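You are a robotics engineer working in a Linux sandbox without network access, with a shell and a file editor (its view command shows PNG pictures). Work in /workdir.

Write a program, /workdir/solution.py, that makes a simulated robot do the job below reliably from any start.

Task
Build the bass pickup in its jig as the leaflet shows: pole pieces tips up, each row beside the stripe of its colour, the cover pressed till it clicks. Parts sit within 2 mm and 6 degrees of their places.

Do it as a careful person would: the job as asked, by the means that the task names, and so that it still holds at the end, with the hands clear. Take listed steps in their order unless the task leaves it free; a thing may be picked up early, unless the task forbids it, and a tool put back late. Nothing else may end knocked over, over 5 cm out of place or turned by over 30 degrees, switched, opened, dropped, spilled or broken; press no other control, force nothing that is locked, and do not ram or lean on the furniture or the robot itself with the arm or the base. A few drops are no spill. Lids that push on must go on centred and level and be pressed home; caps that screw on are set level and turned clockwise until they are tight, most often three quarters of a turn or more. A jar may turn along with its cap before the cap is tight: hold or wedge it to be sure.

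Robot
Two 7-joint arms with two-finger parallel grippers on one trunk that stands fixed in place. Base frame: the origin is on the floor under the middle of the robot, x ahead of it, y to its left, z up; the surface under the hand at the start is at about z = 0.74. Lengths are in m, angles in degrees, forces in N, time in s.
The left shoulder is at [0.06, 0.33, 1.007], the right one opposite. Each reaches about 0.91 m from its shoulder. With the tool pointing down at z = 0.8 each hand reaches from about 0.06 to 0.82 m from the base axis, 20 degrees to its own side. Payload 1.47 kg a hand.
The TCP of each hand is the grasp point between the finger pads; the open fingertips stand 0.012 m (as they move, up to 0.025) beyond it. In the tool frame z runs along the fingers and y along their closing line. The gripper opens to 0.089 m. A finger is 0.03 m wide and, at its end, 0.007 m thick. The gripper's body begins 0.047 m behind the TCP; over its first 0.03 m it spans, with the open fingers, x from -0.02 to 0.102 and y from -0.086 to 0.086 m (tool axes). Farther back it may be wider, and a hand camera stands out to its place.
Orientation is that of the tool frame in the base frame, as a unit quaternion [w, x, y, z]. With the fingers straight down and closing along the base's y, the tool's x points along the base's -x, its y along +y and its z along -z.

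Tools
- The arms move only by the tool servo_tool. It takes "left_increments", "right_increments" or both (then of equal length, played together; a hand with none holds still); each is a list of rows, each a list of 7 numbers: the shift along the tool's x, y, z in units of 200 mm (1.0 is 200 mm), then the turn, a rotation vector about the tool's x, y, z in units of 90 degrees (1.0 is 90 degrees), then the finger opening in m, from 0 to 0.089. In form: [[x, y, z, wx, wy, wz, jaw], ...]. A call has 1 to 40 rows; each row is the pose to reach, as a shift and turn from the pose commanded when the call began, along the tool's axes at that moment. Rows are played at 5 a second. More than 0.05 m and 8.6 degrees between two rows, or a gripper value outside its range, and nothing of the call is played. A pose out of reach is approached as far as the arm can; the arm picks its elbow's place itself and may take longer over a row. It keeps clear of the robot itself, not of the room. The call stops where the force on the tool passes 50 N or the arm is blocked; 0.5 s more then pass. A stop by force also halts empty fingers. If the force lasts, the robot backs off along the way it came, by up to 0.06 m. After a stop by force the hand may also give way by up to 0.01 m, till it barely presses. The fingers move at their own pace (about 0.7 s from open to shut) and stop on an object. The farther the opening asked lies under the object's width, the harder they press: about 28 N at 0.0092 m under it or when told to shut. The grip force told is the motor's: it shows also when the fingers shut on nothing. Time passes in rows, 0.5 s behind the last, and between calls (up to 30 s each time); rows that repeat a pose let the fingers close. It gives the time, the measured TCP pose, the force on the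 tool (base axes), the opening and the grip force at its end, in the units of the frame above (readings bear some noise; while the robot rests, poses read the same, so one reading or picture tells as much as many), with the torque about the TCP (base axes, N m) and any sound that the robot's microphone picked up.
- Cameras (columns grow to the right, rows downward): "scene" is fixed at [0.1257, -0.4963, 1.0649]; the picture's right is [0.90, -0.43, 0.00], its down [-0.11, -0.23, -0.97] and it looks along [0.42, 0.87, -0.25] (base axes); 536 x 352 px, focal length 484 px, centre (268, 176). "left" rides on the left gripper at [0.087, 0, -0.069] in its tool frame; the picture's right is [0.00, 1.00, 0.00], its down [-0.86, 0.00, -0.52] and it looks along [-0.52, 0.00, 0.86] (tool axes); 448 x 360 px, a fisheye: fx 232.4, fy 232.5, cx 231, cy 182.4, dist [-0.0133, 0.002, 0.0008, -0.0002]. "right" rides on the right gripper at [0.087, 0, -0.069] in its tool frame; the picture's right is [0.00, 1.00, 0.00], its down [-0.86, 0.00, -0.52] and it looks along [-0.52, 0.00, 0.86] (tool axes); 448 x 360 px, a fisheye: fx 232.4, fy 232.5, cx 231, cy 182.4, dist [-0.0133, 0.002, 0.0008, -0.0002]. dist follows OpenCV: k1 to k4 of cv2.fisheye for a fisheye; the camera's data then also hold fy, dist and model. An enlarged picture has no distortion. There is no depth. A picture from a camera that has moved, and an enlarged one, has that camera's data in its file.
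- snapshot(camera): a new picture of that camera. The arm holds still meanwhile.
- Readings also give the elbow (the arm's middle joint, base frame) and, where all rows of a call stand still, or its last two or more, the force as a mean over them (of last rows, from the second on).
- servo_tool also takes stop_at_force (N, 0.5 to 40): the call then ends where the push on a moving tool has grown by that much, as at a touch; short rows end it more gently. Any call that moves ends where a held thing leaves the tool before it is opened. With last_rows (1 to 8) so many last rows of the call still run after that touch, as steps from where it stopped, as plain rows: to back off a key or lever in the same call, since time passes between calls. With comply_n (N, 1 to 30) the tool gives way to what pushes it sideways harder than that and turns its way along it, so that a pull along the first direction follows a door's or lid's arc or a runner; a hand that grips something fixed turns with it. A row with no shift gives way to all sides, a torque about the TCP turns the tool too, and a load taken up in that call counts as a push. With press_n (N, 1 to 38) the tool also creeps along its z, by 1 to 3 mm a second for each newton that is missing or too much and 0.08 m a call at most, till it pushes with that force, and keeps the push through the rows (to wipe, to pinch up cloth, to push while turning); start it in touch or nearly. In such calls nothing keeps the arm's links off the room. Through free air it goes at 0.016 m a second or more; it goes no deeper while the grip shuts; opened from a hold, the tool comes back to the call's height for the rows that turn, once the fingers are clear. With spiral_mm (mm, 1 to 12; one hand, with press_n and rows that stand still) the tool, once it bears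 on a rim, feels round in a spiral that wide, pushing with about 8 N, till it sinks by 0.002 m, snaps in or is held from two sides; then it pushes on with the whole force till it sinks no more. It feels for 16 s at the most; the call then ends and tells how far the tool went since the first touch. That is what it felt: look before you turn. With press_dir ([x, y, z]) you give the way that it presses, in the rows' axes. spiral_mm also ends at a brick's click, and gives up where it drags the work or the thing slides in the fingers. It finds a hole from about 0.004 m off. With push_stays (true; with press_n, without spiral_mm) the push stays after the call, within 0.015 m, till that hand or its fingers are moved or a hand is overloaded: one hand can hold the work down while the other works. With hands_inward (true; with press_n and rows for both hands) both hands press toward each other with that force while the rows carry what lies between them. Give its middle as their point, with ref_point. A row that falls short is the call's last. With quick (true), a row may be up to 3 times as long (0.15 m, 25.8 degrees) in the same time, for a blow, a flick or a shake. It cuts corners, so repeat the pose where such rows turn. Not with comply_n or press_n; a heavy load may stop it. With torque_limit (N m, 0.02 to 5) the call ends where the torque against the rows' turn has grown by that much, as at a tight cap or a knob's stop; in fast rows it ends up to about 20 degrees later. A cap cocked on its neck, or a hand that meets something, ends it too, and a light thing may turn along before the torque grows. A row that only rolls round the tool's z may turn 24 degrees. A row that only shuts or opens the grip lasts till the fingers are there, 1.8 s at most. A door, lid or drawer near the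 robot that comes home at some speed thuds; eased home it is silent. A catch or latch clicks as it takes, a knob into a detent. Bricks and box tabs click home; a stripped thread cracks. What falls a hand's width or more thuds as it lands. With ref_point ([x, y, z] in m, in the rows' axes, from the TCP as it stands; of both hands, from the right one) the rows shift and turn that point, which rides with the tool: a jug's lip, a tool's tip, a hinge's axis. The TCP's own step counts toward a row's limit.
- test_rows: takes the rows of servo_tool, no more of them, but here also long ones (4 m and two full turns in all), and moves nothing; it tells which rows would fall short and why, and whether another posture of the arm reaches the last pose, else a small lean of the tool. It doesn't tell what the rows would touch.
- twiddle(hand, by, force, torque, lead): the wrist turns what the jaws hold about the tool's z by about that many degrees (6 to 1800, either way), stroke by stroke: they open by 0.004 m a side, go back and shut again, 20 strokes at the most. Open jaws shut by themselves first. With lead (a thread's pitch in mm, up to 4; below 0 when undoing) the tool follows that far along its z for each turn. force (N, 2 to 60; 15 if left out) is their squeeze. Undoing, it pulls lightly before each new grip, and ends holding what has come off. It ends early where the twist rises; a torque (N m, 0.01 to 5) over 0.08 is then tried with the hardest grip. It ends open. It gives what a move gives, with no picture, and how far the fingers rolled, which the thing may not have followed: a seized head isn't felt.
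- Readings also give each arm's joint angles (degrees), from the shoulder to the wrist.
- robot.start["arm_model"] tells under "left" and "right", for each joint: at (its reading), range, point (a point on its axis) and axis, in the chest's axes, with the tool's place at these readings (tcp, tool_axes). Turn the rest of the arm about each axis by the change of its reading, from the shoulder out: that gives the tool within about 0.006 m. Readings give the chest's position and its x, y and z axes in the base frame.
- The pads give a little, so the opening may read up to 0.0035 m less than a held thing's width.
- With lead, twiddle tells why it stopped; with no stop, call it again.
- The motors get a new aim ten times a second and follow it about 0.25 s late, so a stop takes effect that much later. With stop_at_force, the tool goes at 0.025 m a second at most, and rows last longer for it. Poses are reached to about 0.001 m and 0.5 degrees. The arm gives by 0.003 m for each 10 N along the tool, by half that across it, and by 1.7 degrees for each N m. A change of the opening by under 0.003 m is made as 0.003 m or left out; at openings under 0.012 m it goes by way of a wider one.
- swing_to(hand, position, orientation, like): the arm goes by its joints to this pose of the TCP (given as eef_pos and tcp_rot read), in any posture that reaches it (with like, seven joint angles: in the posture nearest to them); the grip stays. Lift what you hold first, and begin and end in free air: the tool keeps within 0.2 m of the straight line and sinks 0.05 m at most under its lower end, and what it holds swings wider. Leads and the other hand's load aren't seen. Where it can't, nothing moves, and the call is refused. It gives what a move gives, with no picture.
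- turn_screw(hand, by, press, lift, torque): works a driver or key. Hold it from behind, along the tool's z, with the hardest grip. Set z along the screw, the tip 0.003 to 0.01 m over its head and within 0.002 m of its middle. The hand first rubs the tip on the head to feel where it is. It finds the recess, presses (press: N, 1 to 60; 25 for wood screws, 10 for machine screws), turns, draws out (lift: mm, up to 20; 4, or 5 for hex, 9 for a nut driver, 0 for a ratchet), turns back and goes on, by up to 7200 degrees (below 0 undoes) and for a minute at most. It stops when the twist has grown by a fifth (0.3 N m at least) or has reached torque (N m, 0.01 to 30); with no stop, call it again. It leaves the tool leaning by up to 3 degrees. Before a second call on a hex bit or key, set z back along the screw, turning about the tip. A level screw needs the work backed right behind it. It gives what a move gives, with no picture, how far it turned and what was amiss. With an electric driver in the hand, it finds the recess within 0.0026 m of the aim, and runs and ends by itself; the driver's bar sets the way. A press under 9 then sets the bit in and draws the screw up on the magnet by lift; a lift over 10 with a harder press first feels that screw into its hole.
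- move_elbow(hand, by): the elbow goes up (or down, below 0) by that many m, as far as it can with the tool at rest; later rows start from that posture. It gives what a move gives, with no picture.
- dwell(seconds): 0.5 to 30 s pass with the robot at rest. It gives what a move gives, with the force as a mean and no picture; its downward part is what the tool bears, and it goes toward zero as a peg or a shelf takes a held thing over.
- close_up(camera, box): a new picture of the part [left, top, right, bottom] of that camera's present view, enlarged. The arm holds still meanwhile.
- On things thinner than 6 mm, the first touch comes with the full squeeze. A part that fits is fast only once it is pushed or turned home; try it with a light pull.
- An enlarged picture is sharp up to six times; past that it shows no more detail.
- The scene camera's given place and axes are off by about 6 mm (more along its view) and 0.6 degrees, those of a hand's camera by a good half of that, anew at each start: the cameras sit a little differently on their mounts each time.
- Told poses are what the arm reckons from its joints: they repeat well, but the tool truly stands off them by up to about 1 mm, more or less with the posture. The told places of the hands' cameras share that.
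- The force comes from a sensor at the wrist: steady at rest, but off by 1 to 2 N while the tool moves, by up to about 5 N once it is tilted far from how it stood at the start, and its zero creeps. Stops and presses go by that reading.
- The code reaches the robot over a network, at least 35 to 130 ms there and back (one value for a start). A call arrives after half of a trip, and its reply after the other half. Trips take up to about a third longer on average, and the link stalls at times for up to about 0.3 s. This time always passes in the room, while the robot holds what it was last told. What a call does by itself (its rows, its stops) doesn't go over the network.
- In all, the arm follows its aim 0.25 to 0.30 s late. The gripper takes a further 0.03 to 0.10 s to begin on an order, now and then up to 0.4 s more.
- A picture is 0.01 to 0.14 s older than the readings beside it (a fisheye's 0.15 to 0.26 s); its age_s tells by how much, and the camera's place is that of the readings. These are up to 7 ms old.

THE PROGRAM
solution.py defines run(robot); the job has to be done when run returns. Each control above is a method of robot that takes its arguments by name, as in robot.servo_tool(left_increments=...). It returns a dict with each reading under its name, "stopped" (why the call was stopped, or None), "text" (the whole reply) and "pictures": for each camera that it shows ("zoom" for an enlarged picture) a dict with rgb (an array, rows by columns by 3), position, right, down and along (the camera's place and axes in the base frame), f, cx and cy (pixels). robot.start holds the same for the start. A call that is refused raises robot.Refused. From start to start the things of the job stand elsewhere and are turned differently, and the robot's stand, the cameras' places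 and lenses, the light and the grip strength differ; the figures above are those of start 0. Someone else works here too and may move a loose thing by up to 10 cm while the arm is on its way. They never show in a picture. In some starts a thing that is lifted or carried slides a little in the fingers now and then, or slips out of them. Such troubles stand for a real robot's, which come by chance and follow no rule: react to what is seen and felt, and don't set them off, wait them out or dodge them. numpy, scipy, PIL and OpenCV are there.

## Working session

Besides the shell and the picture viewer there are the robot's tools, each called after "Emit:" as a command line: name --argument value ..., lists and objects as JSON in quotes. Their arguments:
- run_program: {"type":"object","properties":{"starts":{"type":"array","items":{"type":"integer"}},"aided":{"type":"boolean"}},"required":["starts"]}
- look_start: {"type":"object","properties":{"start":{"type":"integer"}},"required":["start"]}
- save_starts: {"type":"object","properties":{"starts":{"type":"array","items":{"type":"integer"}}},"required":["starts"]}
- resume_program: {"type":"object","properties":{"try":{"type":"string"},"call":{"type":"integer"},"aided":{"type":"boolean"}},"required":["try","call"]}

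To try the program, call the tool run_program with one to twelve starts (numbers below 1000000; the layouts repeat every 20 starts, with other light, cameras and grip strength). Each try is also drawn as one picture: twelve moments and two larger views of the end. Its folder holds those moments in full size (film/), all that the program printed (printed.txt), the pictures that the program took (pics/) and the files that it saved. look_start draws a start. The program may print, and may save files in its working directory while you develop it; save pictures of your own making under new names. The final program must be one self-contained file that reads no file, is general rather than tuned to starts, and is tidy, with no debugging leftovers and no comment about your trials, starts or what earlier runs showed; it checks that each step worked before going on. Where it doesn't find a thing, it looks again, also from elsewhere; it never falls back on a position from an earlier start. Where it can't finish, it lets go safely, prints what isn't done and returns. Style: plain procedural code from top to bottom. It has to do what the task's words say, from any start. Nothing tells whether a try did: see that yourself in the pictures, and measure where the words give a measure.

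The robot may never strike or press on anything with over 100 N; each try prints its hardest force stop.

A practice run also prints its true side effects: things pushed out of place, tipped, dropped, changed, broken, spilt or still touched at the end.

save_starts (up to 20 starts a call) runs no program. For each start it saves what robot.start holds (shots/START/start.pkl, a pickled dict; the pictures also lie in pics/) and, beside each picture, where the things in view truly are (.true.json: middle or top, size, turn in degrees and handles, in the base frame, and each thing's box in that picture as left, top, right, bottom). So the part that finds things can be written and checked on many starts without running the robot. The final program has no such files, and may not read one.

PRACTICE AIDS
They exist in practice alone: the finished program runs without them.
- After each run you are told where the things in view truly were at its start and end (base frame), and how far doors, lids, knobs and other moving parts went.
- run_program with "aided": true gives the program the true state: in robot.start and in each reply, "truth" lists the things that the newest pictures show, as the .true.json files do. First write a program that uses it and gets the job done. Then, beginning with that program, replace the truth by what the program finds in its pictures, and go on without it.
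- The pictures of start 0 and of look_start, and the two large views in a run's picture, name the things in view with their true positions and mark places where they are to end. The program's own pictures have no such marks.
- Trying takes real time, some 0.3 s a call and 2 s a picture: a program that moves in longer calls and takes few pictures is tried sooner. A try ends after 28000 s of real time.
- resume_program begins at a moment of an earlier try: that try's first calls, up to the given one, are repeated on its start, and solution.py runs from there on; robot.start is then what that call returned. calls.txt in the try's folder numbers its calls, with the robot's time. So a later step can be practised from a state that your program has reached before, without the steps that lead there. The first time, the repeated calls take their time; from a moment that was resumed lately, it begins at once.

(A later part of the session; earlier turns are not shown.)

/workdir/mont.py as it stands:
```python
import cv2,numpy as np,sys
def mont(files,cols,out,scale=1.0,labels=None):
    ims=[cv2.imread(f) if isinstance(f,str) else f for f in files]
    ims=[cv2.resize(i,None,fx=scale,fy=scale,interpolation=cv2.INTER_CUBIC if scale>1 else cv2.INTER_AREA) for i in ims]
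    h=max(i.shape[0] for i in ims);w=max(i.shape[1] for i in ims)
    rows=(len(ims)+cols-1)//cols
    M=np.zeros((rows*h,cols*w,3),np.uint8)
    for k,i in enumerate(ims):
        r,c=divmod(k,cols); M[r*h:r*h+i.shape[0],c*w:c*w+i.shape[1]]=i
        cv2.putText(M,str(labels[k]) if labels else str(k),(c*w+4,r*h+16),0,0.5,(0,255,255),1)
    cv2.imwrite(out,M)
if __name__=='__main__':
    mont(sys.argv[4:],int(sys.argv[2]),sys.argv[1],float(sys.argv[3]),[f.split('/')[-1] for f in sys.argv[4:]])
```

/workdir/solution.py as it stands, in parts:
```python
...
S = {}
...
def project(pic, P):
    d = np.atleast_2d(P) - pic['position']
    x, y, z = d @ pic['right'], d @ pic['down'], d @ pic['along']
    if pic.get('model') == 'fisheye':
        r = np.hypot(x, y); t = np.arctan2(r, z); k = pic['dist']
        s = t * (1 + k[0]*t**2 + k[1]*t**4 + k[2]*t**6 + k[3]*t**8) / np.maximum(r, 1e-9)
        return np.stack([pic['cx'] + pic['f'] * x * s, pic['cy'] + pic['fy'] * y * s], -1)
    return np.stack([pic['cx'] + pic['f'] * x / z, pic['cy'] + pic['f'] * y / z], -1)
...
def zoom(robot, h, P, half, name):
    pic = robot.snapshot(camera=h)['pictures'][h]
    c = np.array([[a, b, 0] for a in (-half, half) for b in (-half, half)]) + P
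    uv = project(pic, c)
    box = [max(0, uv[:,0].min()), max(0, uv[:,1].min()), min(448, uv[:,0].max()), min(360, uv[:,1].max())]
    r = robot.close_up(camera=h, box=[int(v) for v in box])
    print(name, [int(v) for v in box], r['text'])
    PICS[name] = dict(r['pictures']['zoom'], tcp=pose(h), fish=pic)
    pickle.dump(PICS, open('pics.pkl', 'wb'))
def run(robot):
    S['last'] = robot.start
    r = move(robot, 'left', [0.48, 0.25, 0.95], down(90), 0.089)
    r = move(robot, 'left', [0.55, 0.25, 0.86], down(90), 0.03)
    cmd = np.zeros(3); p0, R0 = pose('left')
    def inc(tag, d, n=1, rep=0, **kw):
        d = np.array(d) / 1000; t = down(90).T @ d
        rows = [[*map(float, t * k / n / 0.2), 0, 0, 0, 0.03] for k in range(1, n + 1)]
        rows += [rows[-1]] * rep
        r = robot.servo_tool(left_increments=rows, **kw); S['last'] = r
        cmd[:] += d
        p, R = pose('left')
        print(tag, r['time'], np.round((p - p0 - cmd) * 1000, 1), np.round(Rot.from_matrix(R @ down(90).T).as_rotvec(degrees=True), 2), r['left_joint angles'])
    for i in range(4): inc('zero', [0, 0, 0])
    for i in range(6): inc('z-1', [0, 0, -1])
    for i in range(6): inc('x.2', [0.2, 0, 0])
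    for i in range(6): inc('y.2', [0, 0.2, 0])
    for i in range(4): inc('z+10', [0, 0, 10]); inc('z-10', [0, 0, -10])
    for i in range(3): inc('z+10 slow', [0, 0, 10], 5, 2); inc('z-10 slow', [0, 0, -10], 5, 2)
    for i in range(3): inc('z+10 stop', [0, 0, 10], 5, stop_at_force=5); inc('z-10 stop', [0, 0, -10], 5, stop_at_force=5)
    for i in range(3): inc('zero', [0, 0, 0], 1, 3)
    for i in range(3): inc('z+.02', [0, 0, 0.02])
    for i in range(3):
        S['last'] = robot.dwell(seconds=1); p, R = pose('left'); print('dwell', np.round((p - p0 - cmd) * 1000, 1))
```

```bash
mkdir -p /workdir/src; cd /workdir; df -h . | tail -1; cat > src/p1.py <<'E'
"""Build the bass pickup in its jig: base plate, two coils, red poles, blue poles, cover.

Lengths are in metres and angles in degrees. A stance of a hand is
(x, y, z, yaw, pitch); a frame is a 4 x 4 matrix; a part's frame lies in the
middle of its top face, with x along its length.
"""
import cv2
import numpy as np
from scipy.ndimage import gaussian_filter1d, map_coordinates
from scipy.optimize import least_squares
from scipy.spatial.transform import Rotation

# Sizes of the parts: length, width, height.
SIZE = {
    "plate": (0.094, 0.052, 0.003),
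    "coil": (0.088, 0.0226, 0.014),
    "red": (0.0095, 0.0095, 0.0175),
    "blue": (0.0095, 0.0095, 0.0175),
    "cover": (0.093, 0.0515, 0.016),
}
POLES = ("red", "blue")
HOLES = (-0.0285, -0.0095, 0.0095, 0.0285)  # along a coil
ROW = {"red": -0.0118, "blue": 0.0118}  # across the jig
CAP = 0.005  # the coloured end of a pole
BOARD = 0.0112  # the jig's stripes above the table
BED = 0.0082  # the jig's bed above its stripes
CORK = 0.012  # the block under the base plate
SOCKET = 0.0055  # the floor of the magnet block's holes above the table

REACH = 0.705  # of an upright hand, level from the shoulder
TABLE_BLUE = np.array([80.0, 96.0, 117.0])
TINT = {"red": np.array([1.0, -1.0, 0.0]), "blue": np.array([-0.5, -0.5, 1.0])}

state = {}


class Failed(Exception):
    """A step could not be done."""


# ---------------------------------------------------------------- geometry

def frame(position=(0, 0, 0), yaw=0.0, pitch=0.0):
    f = np.eye(4)
    f[:3, :3] = Rotation.from_euler("ZY", [yaw, pitch], degrees=True).as_matrix()
    f[:3, 3] = position
    return f


def nudge(step):
    """The frame of a shift (m) and a turn (rotation vector, rad)."""
    f = frame(step[:3])
    f[:3, :3] = Rotation.from_rotvec(step[3:6]).as_matrix()
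    return f


def apply(f, points):
    return np.asarray(points) @ f[:3, :3].T + f[:3, 3]


def between(a, b):
    """Frame b as seen from frame a."""
    return np.linalg.inv(a) @ b


def heading(f):
    return float(np.degrees(np.arctan2(f[1, 0], f[0, 0])))


def wrap(angle, period=360.0):
    return (angle + period / 2) % period - period / 2


def tool_frame(stance):
    return frame(stance[:3], stance[3]) @ frame(pitch=180 + stance[4])


def fingertip(opening):
    """How far the fingertips stand beyond the TCP: the fingers swing on links."""
    return np.sqrt(0.055 ** 2 - (opening / 2 - 0.00895) ** 2) - 0.03


def box_corners(low, high):
    return np.array([[x, y, z] for x in (low[0], high[0]) for y in (low[1], high[1])
                     for z in (low[2], high[2])])


# ------------------------------------------------------------------ motion

def reading(hand, name):
    return state["reply"][f"{hand}_{name}"]


def tool(hand):
    """The measured frame of a hand's TCP."""
    w, x, y, z = reading(hand, "tcp_rot")
    f = frame(reading(hand, "eef_pos"))
    f[:3, :3] = Rotation.from_quat([x, y, z, w]).as_matrix()
    return f


def stance_of(f, near_yaw):
    yaw = np.degrees(np.arctan2(-f[0, 1], f[1, 1]))
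    pitch = np.degrees(np.arctan2(f[2, 0], -f[2, 2]))
    return np.array([*f[:3, 3], near_yaw + wrap(yaw - near_yaw), pitch])


def bearing(hand, point):
    d = np.asarray(point[:2]) - state[hand]["shoulder"][:2]
    return float(np.degrees(np.arctan2(d[1], d[0])))


def set_up(robot):
    state.clear()
    state.update(robot=robot, reply=robot.start, table=0.74, heard="")
    chest = frame(robot.start["chest position"])
    chest[:3, :3] = np.array(robot.start["chest axes"]).T
    for hand, sign in (("left", 1), ("right", -1)):
        picture = robot.start["pictures"][hand]
        state[hand] = arm = dict(
            shoulder=apply(chest, robot.start["arm_model"][hand]["point"][0]),
            lens=picture, mount=between(tool(hand), told_camera(picture)), correction=np.eye(4),
            calibrated=False, command=tool(hand), samples=np.ones(3), jaw=0.089, held=None)
        wrist = 180 + sign * reading(hand, "joint angles")[6]
        arm["stance"] = stance_of(tool(hand), bearing(hand, tool(hand)[:3, 3]) + wrist)


def play(hand, stances, **options):
    """One servo call through the stances. Returns whether it was stopped.

    Each move settles a little off at random, so the commanded pose is tracked
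    as a running mean instead of being read from the last reply.
    """
    arm = state[hand]
    start, goal = arm["command"], tool_frame(stances[-1])
    rows = []
    for stance in stances:
        step = between(start, tool_frame(stance))
        turn = Rotation.from_matrix(step[:3, :3]).as_rotvec(degrees=True)
        rows.append([float(v) for v in (*step[:3, 3] / 0.2, *turn / 90, arm["jaw"])])
    reply = state["reply"] = state["robot"].servo_tool(**{f"{hand}_increments": rows}, **options)
    state["heard"] = reply["text"]
    now, arm["stance"] = tool(hand), np.array(stances[-1], float)
    if "stop_at_force" in options or "press_n" in options:
        if reply["stopped"] or "press_n" in options:
            goal[2, 3] = arm["stance"][2] = now[2, 3]
            arm["samples"][2] = 1
    miss = now[:3, 3] - goal[:3, 3]
    twist = Rotation.from_matrix(now[:3, :3] @ goal[:3, :3].T).as_rotvec()
    if np.linalg.norm(miss) > 0.003 or np.linalg.norm(twist) > 0.03:
        goal, arm["stance"], arm["samples"] = now, stance_of(now, stances[-1][3]), np.ones(3)
    elif not options and np.linalg.norm(goal[:3, 3] - start[:3, 3]) > 0.003:
        arm["samples"] = np.minimum(arm["samples"] + 1, 8)
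        goal[:3, 3] += miss / arm["samples"]
        goal[:3, :3] = Rotation.from_rotvec(twist / arm["samples"][0]).as_matrix() @ goal[:3, :3]
    arm["command"] = goal
    return bool(reply["stopped"])


def move(hand, *stops, pace=0.035, settle=2, **options):
    """Go through the stops in straight lines. Returns whether the hand arrived."""
    stances, last = [], state[hand]["stance"]
    for stop in stops:
        d = np.asarray(stop, float) - last
        count = int(np.ceil(max(np.linalg.norm(d[:3]) / pace, np.hypot(d[3], d[4]) / 7.8, 1e-6)))
        stances += [last + d * k / count for k in range(1, count + 1)]
        last = stances[-1]
    while stances:
        count = 1
        while count < min(len(stances), 36) and abs(stances[count][3] - stances[0][3]) < 150:
            count += 1
        batch, stances = stances[:count], stances[count:]
        if play(hand, batch + batch[-1:] * (0 if stances else settle), **options):
            return False
    return bool(np.linalg.norm(tool(hand)[:3, 3] - last[:3]) < 0.003)


def at_height(stance, z):
    return np.array([stance[0], stance[1], z, stance[3], stance[4]])


def set_jaw(hand, opening):
    state[hand]["jaw"] = float(np.clip(opening, 0, 0.089))
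    play(hand, [state[hand]["stance"]] * 3)
    return reading(hand, "opening")


def feel_down(hand, z, force=4.0):
    """Sink to height z. Returns the height of a touch on the way, or None."""
    arrived = move(hand, at_height(state[hand]["stance"], z), pace=0.003, settle=1, stop_at_force=force)
    return None if arrived else float(tool(hand)[2, 3])


# ---------------------------------------------------------------- pictures

def told_camera(picture):
    f = frame(picture["position"])
    axes = np.stack([picture["right"], picture["down"], picture["along"]], axis=1)
    f[:3, :3] = Rotation.from_matrix(axes).as_matrix()
    return f


def as_view(hand, picture):
    """A picture with its corrected camera frame and with the table's colour made standard."""
    rgb = picture["rgb"].astype(np.float32)
    r, g, b = rgb[::3, ::3].reshape(-1, 3).T
    bluish = (g > 1.06 * r) & (g < 1.45 * r) & (b > 1.05 * g) & (b < 1.4 * g) & (g > 25)
    if bluish.mean() > 0.1 or "gain" not in state[hand]:
        state[hand]["gain"] = TABLE_BLUE / np.median(np.stack([r, g, b], 1)[bluish], axis=0)
    told = told_camera(picture)
    return dict(picture, rgb=rgb * state[hand]["gain"].astype(np.float32), told=told,
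                camera=told @ state[hand]["correction"], tool=tool(hand), opening=reading(hand, "opening"),
                held=state[hand]["held"])


def project(view, points):
    """Columns and rows of base-frame points; whole numbers are the pixels' middles."""
    x, y, z = ((points - view["camera"][:3, 3]) @ view["camera"][:3, :3]).T
    if view.get("model") == "fisheye":
        r = np.maximum(np.hypot(x, y), 1e-9)
        angle = np.arctan2(r, z)
        scale = angle * (1 + sum(k * angle ** (2 * i + 2) for i, k in enumerate(view["dist"]))) / r
    else:
        scale = 1 / np.maximum(z, 1e-3)
    return np.stack([view["cx"] + view["f"] * x * scale,
                     view["cy"] + view.get("fy", view["f"]) * y * scale], axis=-1) - 0.5


def look(hand, points):
    """An enlarged picture of the hand's camera that takes in the points."""
    arm = state[hand]
    rows, columns = arm["lens"]["rgb"].shape[:2]
    pixels = project(dict(arm["lens"], camera=tool(hand) @ arm["mount"] @ arm["correction"]), points)
    low = np.clip(np.floor(pixels.min(0)), 0, [columns - 30, rows - 30])
    high = np.clip(np.ceil(pixels.max(0)) + 1, low + 30, [columns, rows])
    reply = state["robot"].close_up(camera=hand, box=[int(v) for v in (*low, *high)])
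    return as_view(hand, reply["pictures"]["zoom"])


def look_around(hand, f, half_length, half_width):
    return look(hand, apply(f, box_corners((-half_length, -half_width, 0), (half_length, half_width, 0))))


def crosses(eye, points, low, high):
    """Which sight lines from the eye to the points pass through the box."""
    d = points - eye
    d = np.where(abs(d) < 1e-9, 1e-9, d)
    a, b = (np.array(low) - eye) / d, (np.array(high) - eye) / d
    enter, leave = np.minimum(a, b).max(-1), np.maximum(a, b).min(-1)
    return (enter < leave) & (enter < 1) & (leave > 0)


def in_sight(view, points, margin=0.002, behind_held=True):
    """Which points are in the picture and hidden by neither the gripper nor what it holds."""
    pixels = project(view, points)
    seen = (pixels > 2).all(-1) & (pixels < np.array(view["rgb"].shape[1::-1]) - 3).all(-1)
    to_tool = np.linalg.inv(view["tool"])
    eye, local = apply(to_tool, view["camera"][:3, 3]), apply(to_tool, points)
    pad, tip = view["opening"] / 2, fingertip(view["opening"])
    boxes = [((-0.03, -0.052, -0.2), (0.03, 0.052, -0.045))]
    for side in (-1, 1):
        boxes += [((-0.016, side * pad, -0.03), (0.016, side * (pad + 0.0075), tip)),
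                  ((-0.009, side * pad, -0.03), (0.009, side * (pad + 0.015), tip - 0.004)),
                  ((-0.015, side * pad, -0.08), (0.015, side * (pad + 0.024), tip - 0.036)),
                  ((-0.015, side * pad, -0.09), (0.015, side * 0.09, tip - 0.055))]
    for a, b in boxes:
        seen &= ~crosses(eye, local, np.minimum(a, b) - margin, np.maximum(a, b) + margin)
    if view["held"] and behind_held:
        kind, grip = view["held"]
        to_part = np.linalg.inv(grip)
        half = np.array(SIZE[kind]) * (0.5, 0.5, 1) + margin
        seen &= ~crosses(apply(to_part, eye), apply(to_part, local), -half, half * (1, 1, 0) + margin)
    return seen


def plan_view(view, low, high, z, cell):
    """The picture laid out on the level z: points, colours and what is in sight; index [x, y]."""
    x, y = np.meshgrid(np.arange(low[0], high[0], cell), np.arange(low[1], high[1], cell), indexing="ij")
    points = np.stack([x, y, np.full_like(x, z)], axis=-1)
    pixels = project(view, points.reshape(-1, 3)).reshape(*x.shape, 2).astype(np.float32)
    rgb = cv2.remap(cv2.GaussianBlur(view["rgb"], (0, 0), 0.7), pixels[..., 0], pixels[..., 1], cv2.INTER_LINEAR)
    coarse = points[1::3, 1::3]
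    seen = in_sight(view, coarse.reshape(-1, 3), 0.004).reshape(coarse.shape[:2]).astype(np.uint8)
    seen = cv2.erode(cv2.resize(seen, x.shape[::-1], interpolation=cv2.INTER_NEAREST), np.ones((3, 3)))
    return points, rgb, seen > 0


def colours(rgb):
    """Masks of the materials, by hue and lightness as against the table."""
    r, g, b = np.moveaxis(np.log((np.maximum(rgb, 0) + 4) / (TABLE_BLUE + 4)), -1, 0)
    warm, cool = r - g, b - g
    red = (warm > 0.75) & (cool > -0.42) & (r > 0.1)
    return {
        "table": (abs(warm) < 0.11) & (abs(cool) < 0.1) & (g > -0.8) & (g < 0.5),
        "red": red,
        "blue": (cool > 0.2) & (cool - warm > 0.38),
        "plate": (cool + 0.66 + 0.8 * np.maximum(warm - 0.36, 0) < 0) & (warm > 0.2) & (g > -0.45),
        "cover": (g > 0.45) & (warm > 0.05) & (warm < 0.34) & (cool > -0.5) & (cool < -0.08),
        "coil": (g < 0.12) & (warm - cool > 0.17) & (r < 0.45) & ~red,
    }


def blobs(mask, points, cell):
    """The patches of a mask, each as its mask, middle, length, width and heading."""
    count, labels, stats, _ = cv2.connectedComponentsWithStats(mask.astype(np.uint8))
    for label in range(1, count):
        if stats[label, cv2.CC_STAT_AREA] * cell ** 2 < 2e-5:
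            continue
        patch = labels == label
        middle, (length, width), angle = cv2.minAreaRect((points[patch][:, :2] * 1000).astype(np.float32))
        if length < width:
            length, width, angle = width, length, angle + 90
        yield patch, np.array(middle) / 1000, length / 1000 + cell, width / 1000 + cell, angle


# ------------------------------------------------------------ edge fitting

def ring(half_length, half_width, radius, spacing, middle=(0, 0), top=0.0, skirt=0.0, inward=False):
    """Rows of point, normal and skirt along a rounded rectangle.

    Where the side faces the camera, the edge that shows lies lower by the skirt.
    """
    a, b, rows = half_length - radius, half_width - radius, []
    for quarter, (sx, sy) in enumerate(((1, 1), (-1, 1), (-1, -1), (1, -1))):
        count = int(np.ceil(radius * np.pi / 2 / spacing))
        for angle in (quarter + (np.arange(count) + 0.5) / max(count, 1)) * np.pi / 2:
            c, s = np.cos(angle), np.sin(angle)
            rows.append((sx * a + radius * c, sy * b + radius * s, c, s))
    for side in (-1, 1):
        rows += [(u, side * half_width, 0, side) for u in np.linspace(-a, a, int(2 * a / spacing) + 2)[1:-1]]
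        rows += [(side * half_length, v, side, 0) for v in np.linspace(-b, b, int(2 * b / spacing) + 2)[1:-1]]
    sign = -1 if inward else 1
    return np.array([(u + middle[0], v + middle[1], top, sign * c, sign * s, 0, skirt) for u, v, c, s in rows])


def hole(u, v, radius):
    return ring(radius, radius, radius, 0.0014, (u, v), inward=True)


def outlines(kind):
    """The edges of a part in its frame, with the tint (if any) that marks their inner side."""
    if kind == "jig":
        return [(ring(0.055, 0.005, 0, 0.002, (0, side * 0.042)), TINT[colour])
                for colour, side in (("red", -1), ("blue", 1))]
    a, b, height = SIZE[kind][0] / 2, SIZE[kind][1] / 2, SIZE[kind][2]
    if kind in POLES:
        return [(ring(a, a, a, 0.0005, top=-0.0007, skirt=CAP - 0.0007), TINT[kind])]
    if kind == "plate":
        return [(ring(a, b, 0.0045, 0.0015, top=-0.0003, skirt=height - 0.0006), np.array([0.0, 1.0, -1.0]))]
    if kind == "coil":
        rings = [ring(a, b, b, 0.002)] + [hole(u, 0, 0.0052) for u in HOLES]
        return [(np.vstack(rings + [hole(u, 0, 0.0024) for u in (-0.019, 0.019)]), None)]
    rings = [ring(a, b, 0.0045, 0.003, top=-0.0003, skirt=height - 0.0003)]
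    return [(np.vstack(rings + [hole(u, v, 0.0054) for u in HOLES for v in ROW.values()]), None)]


def edge_points(view, rows, f, is_held):
    """The visible ones of the edge rows: part-frame points, pixels, pixel normals, pixels a metre."""
    local, normals = rows[:, :3].copy(), rows[:, 3:6] @ f[:3, :3].T
    facing = ((view["camera"][:3, 3] - apply(f, local)) * normals).sum(1) > 0
    local[:, 2] -= rows[:, 6] * facing
    points = apply(f, local)
    pixels = project(view, points)
    tangent = project(view, points + 1e-4 * np.cross(normals, f[:3, 2])) - pixels
    across = tangent[:, ::-1] * (1, -1) / np.linalg.norm(tangent, axis=1, keepdims=True)
    scale = ((project(view, points + 1e-4 * normals) - pixels) * across).sum(1) / 1e-4
    across *= np.sign(scale)[:, None]
    seen = in_sight(view, points, 0.0003 if is_held else 0.002, not is_held)
    return local[seen], pixels[seen], across[seen], abs(scale[seen])


def find_edges(view, kind, f, span, is_held=False):
    """Look up to span to both sides of each model edge for the edge in the picture."""
    found, sought = [], 0
    for rows, tint in outlines(kind):
        local, pixels, across, scale = edge_points(view, rows, f, is_held)
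        if len(local) == 0:
            continue
        sought += len(local)
        half = max(span * np.median(scale), 1.5)
        steps = np.arange(-half - 3, half + 3, 0.33)
        along = across[:, ::-1] * (1, -1)
        profile = 0
        for shift in (-1.5, 0, 1.5):
            at = pixels[:, None] + steps[None, :, None] * across[:, None] + shift * along[:, None]
            profile += np.stack([map_coordinates(view["rgb"][..., k], [at[..., 1], at[..., 0]], order=1,
                                                 mode="nearest") for k in range(3)], axis=-1) / 3
        slope = gaussian_filter1d(profile, 3, axis=1, order=1, mode="nearest") / 0.33
        strength = np.linalg.norm(slope, axis=-1) if tint is None else -slope @ tint
        peak = (strength[:, 1:-1] >= strength[:, :-2]) & (strength[:, 1:-1] > strength[:, 2:])
        merit = strength[:, 1:-1] * peak * (abs(steps[1:-1]) <= half) * (1 - 0.5 * (steps[1:-1] / half) ** 2)
        best, index = merit.argmax(1) + 1, np.arange(len(local))
        before, at_peak, after = (strength[index, best + k] for k in (-1, 0, 1))
        offset = steps[best] + 0.165 * (before - after) / np.minimum(before - 2 * at_peak + after, -1e-6)
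        good = merit.max(1) > 1.5
        found.append(np.hstack([local, pixels + offset[:, None] * across, across, scale[:, None]])[good])
    return (np.vstack(found) if found else np.zeros((0, 8))), sought


def misfit(view, edges, f):
    """How far the model's edges lie outside those found, in metres."""
    return ((project(view, apply(f, edges[:, :3])) - edges[:, 3:5]) * edges[:, 5:7]).sum(1) / edges[:, 7]


def coarse_fit(view, kind, f, shift, turn, is_held=False):
    """Try shifts and turns of the part in its plane and keep the one with the strongest edges."""
    grid = [np.linspace(-shift, shift, 17)] * 2 + [np.radians(np.linspace(-turn, turn, 9 if turn else 1))]
    grid = np.stack(np.meshgrid(*grid, indexing="ij"), axis=-1).reshape(-1, 3)
    score = np.zeros(len(grid))
    for rows, tint in outlines(kind):
        local, pixels, across, scale = edge_points(view, rows, f, is_held)
        if len(local) == 0:
            continue
        image = cv2.GaussianBlur(view["rgb"], (0, 0), max(0.8, np.median(scale) * shift / 12))
        slope_y, slope_x = np.gradient(image, axis=(0, 1))
        rates = np.stack([project(view, apply(f @ nudge(1e-4 * np.eye(6)[k]), local)) - pixels
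                          for k in (0, 1, 5)]) / 1e-4
        at = np.rint(pixels + np.tensordot(grid, rates, 1)).astype(int)
        u, v = at[..., 0].clip(0, image.shape[1] - 1), at[..., 1].clip(0, image.shape[0] - 1)
        slope = slope_x[v, u] * across[:, :1] + slope_y[v, u] * across[:, 1:]
        strength = np.linalg.norm(slope, axis=-1) if tint is None else np.maximum(-slope @ tint, 0)
        score += np.sqrt(strength).sum(1)
    u, v, angle = grid[score.argmax()]
    return f @ nudge([u, v, 0, 0, 0, angle])


def fit(views, kind, f, rise=1e-5, lean=0.01, is_held=False, spans=(0.0012, 0.0006, 0.0004)):
    """Fit a part's frame to its edges; rise and lean tell how unsure its height and level are.

    Returns the frame and the share of the visible edges that were found in place.
    """
    doubt = np.array([0.005, 0.005, rise, *np.radians([lean, lean, 0.01 if kind in POLES else 5]), 0.00015])
    step, share = np.zeros(7), 0.0
    for span in spans:
        found = [find_edges(view, kind, f @ nudge(step), span, is_held) for view in views]
        if sum(len(edges) for edges, _ in found) < 15:
            return f, 0.0

        def misfits(s):
            return np.concatenate([misfit(view, edges, f @ nudge(s)) + s[6] for view, (edges, _) in zip(views, found)])

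        for _ in range(5):
            errors = misfits(step)
            rates = np.stack([misfits(step + 1e-5 * unit) - errors for unit in np.eye(7)], axis=1) / 1e-5
            weights = 1 / (1 + (errors / (span / 3)) ** 2) ** 2 / 0.0003 ** 2
            step -= np.linalg.solve(rates.T @ (rates * weights[:, None]) + np.diag(doubt ** -2),
                                    rates.T @ (errors * weights) + step / doubt ** 2)
        share = (abs(misfits(step)) < 0.0003).sum() / sum(sought for _, sought in found)
    return f @ nudge(step), float(share)


# ------------------------------------------------------ the jig and the cameras

def spot_jig(view):
    """A red and a blue stripe side by side: the jig's frame has the blue one at +y."""
    z, cell = state["table"] + BOARD, 0.0015
    points, rgb, seen = plan_view(view, (0.1, -0.5), (0.95, 0.8), z, cell)
    masks = colours(rgb)
    stripes = {colour: [blob[1:] for blob in blobs(masks[colour] & seen, points, cell)
                        if 0.095 < blob[2] < 0.125 and blob[3] < 0.02] for colour in POLES}
    for red, _, _, red_angle in stripes["red"]:
        for blue, _, _, blue_angle in stripes["blue"]:
            across = np.degrees(np.arctan2(*(blue - red)[::-1]))
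            if abs(np.linalg.norm(blue - red) - 0.084) < 0.007 and abs(wrap(red_angle - blue_angle, 180)) < 6 \
                    and abs(wrap(across - 90 - red_angle, 180)) < 10:
                return frame([*(red + blue) / 2, z], across - 90 + wrap(red_angle - across + 90, 180))
    return None


def wrist_yaw(hand, point, yaw):
    """That winding of a yaw which lies in the wrist's range at the point."""
    middle = bearing(hand, point) + 180
    return middle + wrap(yaw - middle)


def stance_facing(hand, point, yaw, height, back, pitch=0.0):
    """A stance with the TCP that high over the point and that far from it, away from the camera."""
    position = np.asarray(point) + apply(frame(yaw=yaw), [back, 0, height])
    return np.array([*position, wrist_yaw(hand, position, yaw), pitch])


def find_jig():
    for hand in ("right", "left"):
        jig = spot_jig(as_view(hand, state["robot"].start["pictures"][hand]))
        if jig is not None:
            return jig
    for x, y in ((0.42, 0.25), (0.42, 0.1), (0.35, 0.3)):
        move("left", [x, y, state["table"] + 0.3, 90, 0])
        jig = spot_jig(as_view("left", state["robot"].snapshot(camera="left")["pictures"]["left"]))
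        if jig is not None:
            return jig
    raise Failed("the jig was not found")


def calibrate(hand, jig, sights):
    """Find how the hand's camera sits on its mount, and the jig's frame, from views of the stripes."""
    views = []
    for yaw, height, back, pitch in sights:
        move(hand, stance_facing(hand, jig[:3, 3], yaw, height, back, pitch), settle=3)
        views.append(look_around(hand, jig, 0.068, 0.06))
    guesses = []
    for view in views:
        guess = coarse_fit(view, "jig", coarse_fit(view, "jig", jig, 0.014, 4), 0.003, 1)
        guess, share = fit([view], "jig", guess, rise=0.005, lean=1, spans=(0.002, 0.001, 0.0005))
        if share > 0.6:
            guesses.append((view, find_edges(view, "jig", guess, 0.0006)[0]))
    if len(guesses) < len(views) - 1:
        raise Failed("the jig's stripes could not be measured")

    def misfits(s):
        f = jig @ nudge([*s[6:9], 0, 0, s[9]])
        errors = [misfit(dict(view, camera=view["told"] @ nudge(s)), edges, f) + s[10] for view, edges in guesses]
        return np.concatenate(errors + [s[:3] * 0.15, s[3:6] * 0.06]) * 1000

    s = least_squares(misfits, np.zeros(11), x_scale=0.001).x
    s = least_squares(misfits, s, x_scale=0.001, loss="soft_l1", f_scale=0.2).x
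    if np.median(abs(misfits(s))) > 0.4:
        raise Failed("the views of the jig do not agree")
    state[hand].update(correction=nudge(s), calibrated=True)
    return jig @ nudge([*s[6:9], 0, 0, s[9]])


def park(hand):
    """Put a hand aside, high and well on its own side."""
    arm = state[hand]
    place = np.array([0.36, -0.36 if hand == "right" else 0.33, state["table"] + 0.32])
    roll = np.clip(arm["stance"][3] - bearing(hand, arm["stance"]), 40, 320)
    move(hand, at_height(arm["stance"], max(arm["stance"][2], place[2] - 0.1)),
         [*place, bearing(hand, place) + roll, 0], settle=0)
E
cat > src/dbg.py <<'E'


# ======== development hooks
import pickle, time, sys
_views = []
_as_view = as_view
def as_view(hand, picture):
    v = _as_view(hand, picture)
    f = sys._getframe(1); names = []
    while f and len(names) < 6:
        names.append(f.f_code.co_name); f = f.f_back
    _views.append(dict({k: x for k, x in v.items() if k != 'rgb'}, png=cv2.imencode('.png', picture['rgb'])[1] if 'model' in picture else None,
                       gain=state[hand]['gain'], hand=hand, caller=names, table=state['table'], jig=state.get('jig'), time=state['reply']['time']))
    v['n'] = len(_views) - 1
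    return v
_run = run
def run(robot):
    t0 = time.time()
    np.set_printoptions(precision=4, suppress=True, linewidth=200)
    try:
        _run(robot)
    finally:
        pickle.dump(_views, open('views.pkl', 'wb'))
        print('real', round(time.time() - t0), 'views', len(_views))
E
cat > src/t1.py <<'E'

def run(robot):
    set_up(robot)
    jig = find_jig()
    print('jig0', jig[:3, 3], heading(jig))
    park('right')
    arm = state['left']
    spot = jig[:3, 3] + (-0.1, 0, 0.25)
    roll = arm['stance'][3] - bearing('left', arm['stance'])
    move('left', [*spot, bearing('left', spot) + np.clip(roll, 30, 330), 0], settle=0)
    sights = [(270, 0.10, 0.04, 0), (180, 0.13, 0.05, 0), (10, 0.10, 0.04, 0), (90, 0.10, 0.02, 20), (90, 0.11, 0.03, -15), (90, 0.07, 0.02, 0)]
    if roll < 180: sights = [sights[2], sights[1], sights[0]] + sights[3:]
    jig = state['jig'] = calibrate('left', jig, sights)
    state['table'] = jig[2, 3] - BOARD
    c = arm['correction']
    print('jig', jig[:3, 3] * 1000, heading(jig), 'corr', c[:3, 3] * 1000, Rotation.from_matrix(c[:3, :3]).as_rotvec(degrees=True))
    for dy in (0.27, 0.02, -0.23):
        P = np.array([jig[0, 3], jig[1, 3] + dy, state['table']])
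        print(move('left', stance_facing('left', P - (0.04, 0, 0), 90, 0.24, -0.11 if dy > 0.1 else -0.03, 0 if dy > 0.1 else 10)), tool('left')[:3, 3] - arm['stance'][:3])
        for dx in (-0.13, 0.13):
            look_around('left', frame(P + (dx, 0, 0)), 0.15, 0.15)
E
cat src/p1.py src/t1.py src/dbg.py > solution.py; python3 -c "
import solution as S, pickle, numpy as np
class R: pass
for i in range(20):
    r=R(); r.start=pickle.load(open(f'shots/{i}/start.pkl','rb')); S.set_up(r)
    o=[S.spot_jig(S.as_view(h,r.start['pictures'][h])) for h in ('right','left')]
    print(i,[None if j is None else (j[:2,3].round(3).tolist(),round(S.heading(j))) for j in o],S.state['left']['stance'].round(2),S.state['right']['stance'][3].round(), S.state['left']['mount'][:3,3].round(4), r.start['pictures']['left']['f'])
"
```

```text
/dev/vda        252G  1.5G   80G   2% /
0 [None, None] [  0.4    0.48   1.06 359.89  -0.  ] 360.0 [ 0.0863 -0.0002 -0.0692] 232.4
1 [None, None] [4.6000e-01 3.3000e-01 1.0600e+00 3.6011e+02 0.0000e+00] 360.0 [ 0.0863  0.0004 -0.0694] 232.4
2 [None, None] [ 0.39  0.25  1.08 -0.    0.  ] 360.0 [ 0.0868 -0.0005 -0.0694] 232.4
3 [None, None] [ 0.39  0.25  1.05 -0.    0.  ] 360.0 [ 0.0864  0.0005 -0.0694] 232.4
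4 [([0.434, 0.167], -90), None] [ 4.1000e-01  3.4000e-01  1.0500e+00  3.5977e+02 -0.0000e+00] 360.0 [ 0.087  -0.0006 -0.0692] 232.4
5 [None, None] [ 0.42  0.19  1.01 -0.    0.  ] 360.0 [ 0.0863 -0.0005 -0.0695] 232.4
6 [([0.581, 0.228], -90), None] [  0.47   0.43   1.03 360.     0.  ] 360.0 [ 0.0863 -0.0004 -0.0692] 232.4
7 [([0.532, 0.175], -90), ([0.526, 0.17], -90)] [0.41 0.21 1.06 0.   0.  ] 360.0 [ 0.0869 -0.0008 -0.0693] 232.4
8 [None, None] [ 0.46  0.28  1.03  0.11 -0.  ] 360.0 [ 0.0861  0.0005 -0.0693] 232.4
9 [([0.526, 0.17], -90), None] [  0.37   0.38   1.04 360.    -0.  ] 360.0 [ 0.0869  0.0004 -0.0691] 232.4
10 [([0.528, 0.172], -90), None] [  0.47   0.36   1.07 360.     0.  ] 360.0 [ 0.0867 -0.0006 -0.0692] 232.4
11 [None, ([0.526, 0.165], -90)] [ 0.46  0.27  1.02 -0.    0.  ] 360.0 [ 0.0874  0.0002 -0.0692] 232.4
12 [([0.43, 0.221], -90), None] [  0.45   0.4    1.06 360.     0.  ] 360.0 [ 0.0861  0.0001 -0.0694] 232.4
13 [None, None] [ 4.5000e-01  3.2000e-01  1.0800e+00  3.5989e+02 -1.1000e-01] 360.0 [ 0.0869  0.0005 -0.0694] 232.4
14 [None, None] [  0.41   0.49   1.04 360.11  -0.  ] 360.0 [ 0.0871  0.0005 -0.0692] 232.4
15 [([0.481, 0.217], -90), None] [3.5000e-01 4.1000e-01 1.0700e+00 3.5989e+02 1.1000e-01] 360.0 [ 0.0864  0.0006 -0.0694] 232.4
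16 [([0.429, 0.166], -89), ([0.431, 0.172], -90)] [4.20e-01 3.30e-01 1.06e+00 3.60e+02 0.00e+00] 360.0 [ 0.0864 -0.0004 -0.0697] 232.4
17 [([0.48, 0.269], -90), ([0.484, 0.268], -90)] [  0.46   0.46   0.99 360.     0.  ] 360.0 [ 0.0873 -0.0002 -0.0694] 232.4
18 [([0.528, 0.174], -90), None] [4.4000e-01 3.1000e-01 9.9000e-01 3.6011e+02 1.1000e-01] 360.0 [ 0.0864 -0.0006 -0.0691] 232.4
19 [([0.432, 0.166], -90), ([0.428, 0.178], -90)] [ 4.2000e-01  3.5000e-01  1.0200e+00  3.6011e+02 -0.0000e+00] 360.0 [ 0.0867  0.0003 -0.0693] 232.4
```

```bash
cd /workdir; python3 -c "
import solution as S, pickle, numpy as np
from scipy.spatial.transform import Rotation as Rot
np.set_printoptions(precision=2,suppress=True,linewidth=200)
P=pickle.load(open('runs/005_start3/pics.pkl','rb'))
for k,p in P.items():
    if 'jig' not in k: continue
    T=np.eye(4); T[:3,3]=p['tcp'][0]; T[:3,:3]=p['tcp'][1]
    for q in (p['fish'],p):
        m=S.between(T,S.told_camera(q)); print(m[:3,3]*1000, Rot.from_matrix(m[:3,:3]).as_euler('zyx',degrees=True),end=' | ')
    print()
"; python3 - <<'E'
import solution as S, pickle, numpy as np, cv2
from mont import mont
class R: pass
ims=[]
for i in (0,1,2,3,13,14):
    r=R(); r.start=pickle.load(open(f'/workdir/shots/{i}/start.pkl','rb')); S.set_up(r)
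    for h in ('left','right'):
        v=S.as_view(h,r.start['pictures'][h])
        pts,rgb,seen=S.plan_view(v,(0.35,-0.1),(0.75,0.5),0.751,0.0015); m=S.colours(rgb)
        o=rgb.clip(0,255).astype(np.uint8)[...,::-1].copy(); o[~seen]//=3
        o[m['red']]=(255,0,255); o[m['blue']]=(255,255,0)
        ims.append(o[::-1,::-1].copy())
mont(ims,4,'/workdir/tmp/a.png')
E
```

```text
[ 86.01  -0.31 -69.54] [ 90.18 -31.03   0.04] | [ 85.91  -0.11 -69.34] [ 90.18 -31.03   0.03] | 
[ 86.    -0.44 -69.32] [ 90.08 -31.06  -0.  ] | [ 86.    -0.44 -69.42] [ 90.07 -31.05  -0.01] | 
[ 86.29  -0.37 -69.29] [ 90.17 -31.12  -0.02] | [ 86.29  -0.47 -69.49] [ 90.21 -31.13  -0.01] | 
[ 85.86  -0.32 -69.94] [ 90.11 -31.07  -0.04] | [ 85.8   -0.31 -70.06] [ 90.1  -31.07  -0.04] | 
[ 86.05  -0.45 -68.91] [ 90.13 -31.21   0.08] | [ 85.96  -0.55 -68.89] [ 90.13 -31.2    0.08] | 
[ 86.24   0.06 -69.19] [ 90.05 -31.13  -0.04] | [ 86.38   0.06 -69.19] [ 90.04 -31.13  -0.06] | 
[ 86.74   0.63 -69.43] [ 90.08 -31.11   0.04] | [ 86.74   0.63 -69.43] [ 90.05 -31.11   0.03] | 
[ 86.42   0.48 -69.26] [ 90.24 -31.11   0.05] | [ 86.56   0.48 -69.36] [ 90.27 -31.11   0.07] | 
[ 86.4   -0.6  -69.39] [ 90.19 -31.08   0.05] | [ 86.47  -0.53 -69.39] [ 90.21 -31.08   0.05] | 
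[ 87.28  -0.6  -69.35] [ 90.12 -31.25   0.04] | [ 87.28  -0.6  -69.35] [ 90.14 -31.26   0.05] | 
[ 87.34   0.22 -69.06] [ 90.18 -31.14   0.17] | [ 87.41   0.15 -69.06] [ 90.2  -31.14   0.18] | 
[ 87.1    0.21 -69.46] [ 90.19 -31.12   0.1 ] | [ 87.1    0.21 -69.46] [ 90.2  -31.12   0.1 ] | 
[ 86.87   0.85 -69.26] [ 90.23 -31.07   0.21] | [ 86.94   0.78 -69.26] [ 90.25 -31.07   0.22] | 
[ 87.2   -0.06 -69.62] [ 90.22 -31.11   0.08] | [ 87.1   -0.06 -69.52] [ 90.2  -31.11   0.07] | 
```

View /workdir/tmp/a.png

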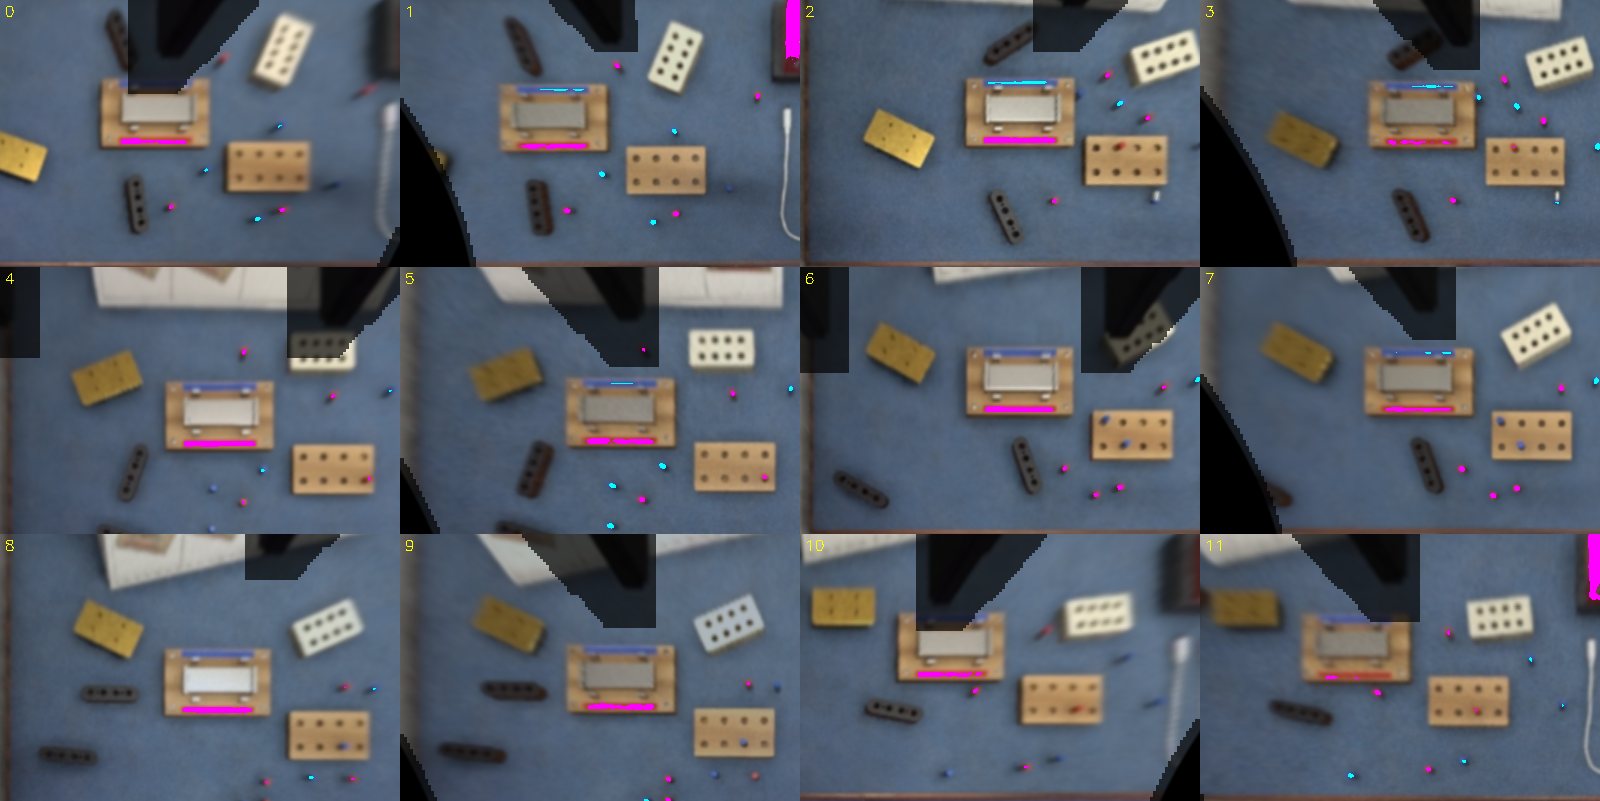

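```bash
cd /workdir; cat > src/t2.py <<'E'

def run(robot):
    set_up(robot)
    park('right')
    jig = frame([0.578, 0.17, 0.751], -90)
    arm = state['left']
    move('left', [0.48, 0.17, 1.0, 30, 0])
    sights = [(10, 0.10, 0.04, 0), (180, 0.13, 0.05, 0), (270, 0.10, 0.04, 0), (90, 0.10, 0.02, 20), (90, 0.11, 0.03, -15), (90, 0.07, 0.02, 0)]
    jig = state['jig'] = calibrate('left', jig, sights)
    c = arm['correction']
    print('jig', jig[:3, 3] * 1000, heading(jig), 'corr', c[:3, 3] * 1000, Rotation.from_matrix(c[:3, :3]).as_rotvec(degrees=True))
    np.set_printoptions(precision=2, suppress=True, linewidth=200)
    cmd = np.zeros(3); ref = []; R0 = tool_frame(arm['stance'])[:3, :3]
    def inc(tag, d, **kw):
        d = np.array(d) / 1000; t = R0.T @ d
        state['reply'] = robot.servo_tool(left_increments=[[*map(float, t / 0.2), 0, 0, 0, 0.089]] * 3, **kw)
        cmd[:] += d
        v = look_around('left', jig, 0.068, 0.06)
        f, sh = fit([v], 'jig', jig, rise=0.003, lean=0.01)
        now = np.concatenate([tool('left')[:3, 3], v['told'][:3, 3], v['told'][:3, 3] - (f[:3, 3] - jig[:3, 3])]) - np.tile(cmd, 3)
        ref.append(now); e = (now - ref[0]) * 1000
        print(f'{tag:5s} tool', e[:3], 'cam', e[3:6], 'vision', e[6:], 'camrot', Rotation.from_matrix(v['told'][:3,:3] @ (R0 @ arm['mount'][:3,:3]).T).as_rotvec(degrees=True))
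    inc('zero', [0, 0, 0])
    for i in range(4): inc('z-1', [0, 0, -1])
    for i in range(6): inc('x.2', [0.2, 0, 0])
    for i in range(4): inc('y.3', [0, 0.3, 0])
    for i in range(3): inc('z+10', [0, 0, 10]); inc('z-10', [0, 0, -10])
    for i in range(2): inc('y+30', [0, 30, 0]); inc('y-30', [0, -30, 0])
    for i in range(2): inc('x+30', [30, 0, 0]); inc('x-30', [-30, 0, 0])
E
cat src/p1.py src/t2.py src/dbg.py > solution.py
```

```text
(no output)
```

Emit:
run_program --starts '[3]'

```text
start 3: the program ran to its end; ended at 70 s after 74 calls; force stops 0; side effects: none; picture: runs/007_start3/film.png
truly, at the start (base frame, m): brass base plate middle [0.619, 0.348, 0.757], turned -119.0 degrees; pickup coil middle [0.415, 0.409, 0.747], turned -119.0 degrees; pickup coil middle [0.452, 0.158, 0.747], turned 20.0 degrees; red-tipped pole piece middle [0.446, 0.104, 0.749], turned -7.0 degrees; blue-tipped pole piece middle [0.48, 0.015, 0.754], turned -90.0 degrees; blue-tipped pole piece middle [0.579, -0.097, 0.749], turned 152.0 degrees; red-tipped pole piece middle [0.417, 0.021, 0.749], turned 1.0 degrees; blue-tipped pole piece middle [0.516, 0.045, 0.754], turned -90.0 degrees; red-tipped pole piece middle [0.406, 0.057, 0.749], turned -48.0 degrees; red-tipped pole piece middle [0.567, -0.045, 0.749], turned -27.0 degrees; blue-tipped pole piece middle [0.43, -0.131, 0.749], turned -167.0 degrees; eight-hole pickup cover middle [0.648, -0.007, 0.748], turned -60.0 degrees; magnet block middle [0.498, 0.0, 0.745], turned -90.0 degrees; white power lead middle [0.466, -0.21, 0.742]; white power plug middle [0.577, -0.186, 0.745], turned 90.0 degrees; white power plug middle [0.577, -0.234, 0.745], turned 90.0 degrees
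truly, at the end (base frame, m): brass base plate middle [0.619, 0.348, 0.757], turned -119.0 degrees; pickup coil middle [0.415, 0.409, 0.747], turned -119.0 degrees; pickup coil middle [0.452, 0.158, 0.747], turned 20.0 degrees; red-tipped pole piece middle [0.446, 0.104, 0.749], turned -7.0 degrees; blue-tipped pole piece middle [0.48, 0.015, 0.754], turned -90.0 degrees; blue-tipped pole piece middle [0.579, -0.097, 0.749], turned 152.0 degrees; red-tipped pole piece middle [0.417, 0.021, 0.749], turned 1.0 degrees; blue-tipped pole piece middle [0.516, 0.045, 0.754], turned -90.0 degrees; red-tipped pole piece middle [0.406, 0.057, 0.749], turned -48.0 degrees; red-tipped pole piece middle [0.567, -0.045, 0.749], turned -27.0 degrees; blue-tipped pole piece middle [0.43, -0.131, 0.749], turned -167.0 degrees; eight-hole pickup cover middle [0.648, -0.007, 0.748], turned -60.0 degrees; small cork block middle [0.619, 0.348, 0.746], turned -119.0 degrees; magnet block middle [0.498, 0.0, 0.745], turned -90.0 degrees; pickup leaflet middle [0.862, 0.104, 0.873], turned -82.0 degrees; yellow patch lead middle [0.456, -0.32, 0.743]
amrot [ 0.07  0.2  -0.06]
x.2   tool [-0.1 -0.1  0.1] cam [-0.1 -0.1  0.1] vision [-0.26 -0.08  0.01] camrot [ 0.07  0.19 -0.05]
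x.2   tool [-0.3 -0.1  0.1] cam [-0.3 -0.1  0.1] vision [-0.47 -0.08  0.  ] camrot [ 0.07  0.19 -0.05]
x.2   tool [-0.5 -0.1  0.1] cam [-0.5 -0.1  0.1] vision [-0.66 -0.09  0.  ] camrot [ 0.07  0.19 -0.06]
x.2   tool [-0.7 -0.1  0.1] cam [-0.7 -0.1  0.1] vision [-0.86 -0.09 -0.  ] camrot [ 0.07  0.19 -0.06]
x.2   tool [0.5 0.1 0.2] cam [ 0.5 -0.1  0. ] vision [ 0.36  0.12 -0.04] camrot [ 0.07  0.19 -0.05]
x.2   tool [0.3 0.1 0.2] cam [0.3 0.  0.1] vision [ 0.13  0.07 -0.02] camrot [ 0.07  0.19 -0.05]
y.3   tool [ 0.3 -0.2  0.2] cam [ 0.3 -0.3  0.1] vision [ 0.12 -0.22 -0.02] camrot [ 0.07  0.19 -0.05]
y.3   tool [ 0.3 -0.5  0.2] cam [ 0.3 -0.6  0.1] vision [ 0.13 -0.52 -0.02] camrot [ 0.07  0.19 -0.05]
y.3   tool [-0.7 -0.4  0.2] cam [-0.4 -0.4  0.3] vision [-0.68 -0.2  -0.01] camrot [ 0.07  0.19 -0.05]
y.3   tool [ 0.1  0.3 -0.1] cam [0.2 0.4 0.1] vision [-0.01  0.32 -0.06] camrot [ 0.07  0.19 -0.05]
z+10  tool [-0.2  0.3  0.6] cam [-0.2  0.1  0.6] vision [-0.23  0.26  0.32] camrot [ 0.06  0.19 -0.05]
z-10  tool [-0.3  0.2  0.4] cam [-0.2  0.3  0.4] vision [-0.4   0.32  0.16] camrot [ 0.07  0.2  -0.05]
z+10  tool [-0.2 -0.1  0.2] cam [ 0.  -0.2  0.2] vision [-0.25 -0.1   0.07] camrot [ 0.07  0.21 -0.05]
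z-10  tool [-0.2  0.1  0. ] cam [-0.1 -0.1  0.1] vision [-0.4   0.04 -0.12] camrot [ 0.05  0.21 -0.06]
z+10  tool [-0.2 -0.1  0.1] cam [ 0.1 -0.  -0.1] vision [-0.19 -0.08 -0.1 ] camrot [ 0.07  0.19 -0.05]
z-10  tool [ 0.1 -0.4  0.6] cam [ 0.3 -0.2  0.5] vision [ 0.13 -0.2   0.36] camrot [ 0.07  0.19 -0.06]
y+30  tool [-0.3  0.2  0.9] cam [-0.2 -0.   0.6] vision [-0.15  0.19  0.69] camrot [ 0.05  0.2  -0.04]
y-30  tool [-0.3 -0.1  0.5] cam [-0.2 -0.1  0.5] vision [-0.32 -0.13  0.3 ] camrot [ 0.07  0.2  -0.03]
y+30  tool [ 0.1 -0.6  0.7] cam [ 0.2 -0.4  0.4] vision [ 0.24 -0.73  0.52] camrot [ 0.05  0.2  -0.07]
y-30  tool [0.1 0.1 0.5] cam [ 0.2 -0.2  0.5] vision [-0.13 -0.13  0.31] camrot [ 0.07  0.21 -0.05]
x+30  tool [-0.2  0.1  0.1] cam [ 0.1 -0.1  0.2] vision [-0.04 -0.16 -0.28] camrot [ 0.08  0.21 -0.06]
x-30  tool [ 0.2 -0.5  0.7] cam [ 0.5 -0.5  0.4] vision [ 0.01 -0.4   0.3 ] camrot [ 0.07  0.18 -0.07]
x+30  tool [-0.5  0.2  0.2] cam [-0.4 -0.1  0. ] vision [-0.75 -0.25 -0.54] camrot [ 0.08  0.21 -0.08]
x-30  tool [-0.1  0.1  0.2] cam [-0.2 -0.   0.1] vision [-0.07  0.18  0.17] camrot [ 0.07  0.19 -0.06]
real 94 views 35
```

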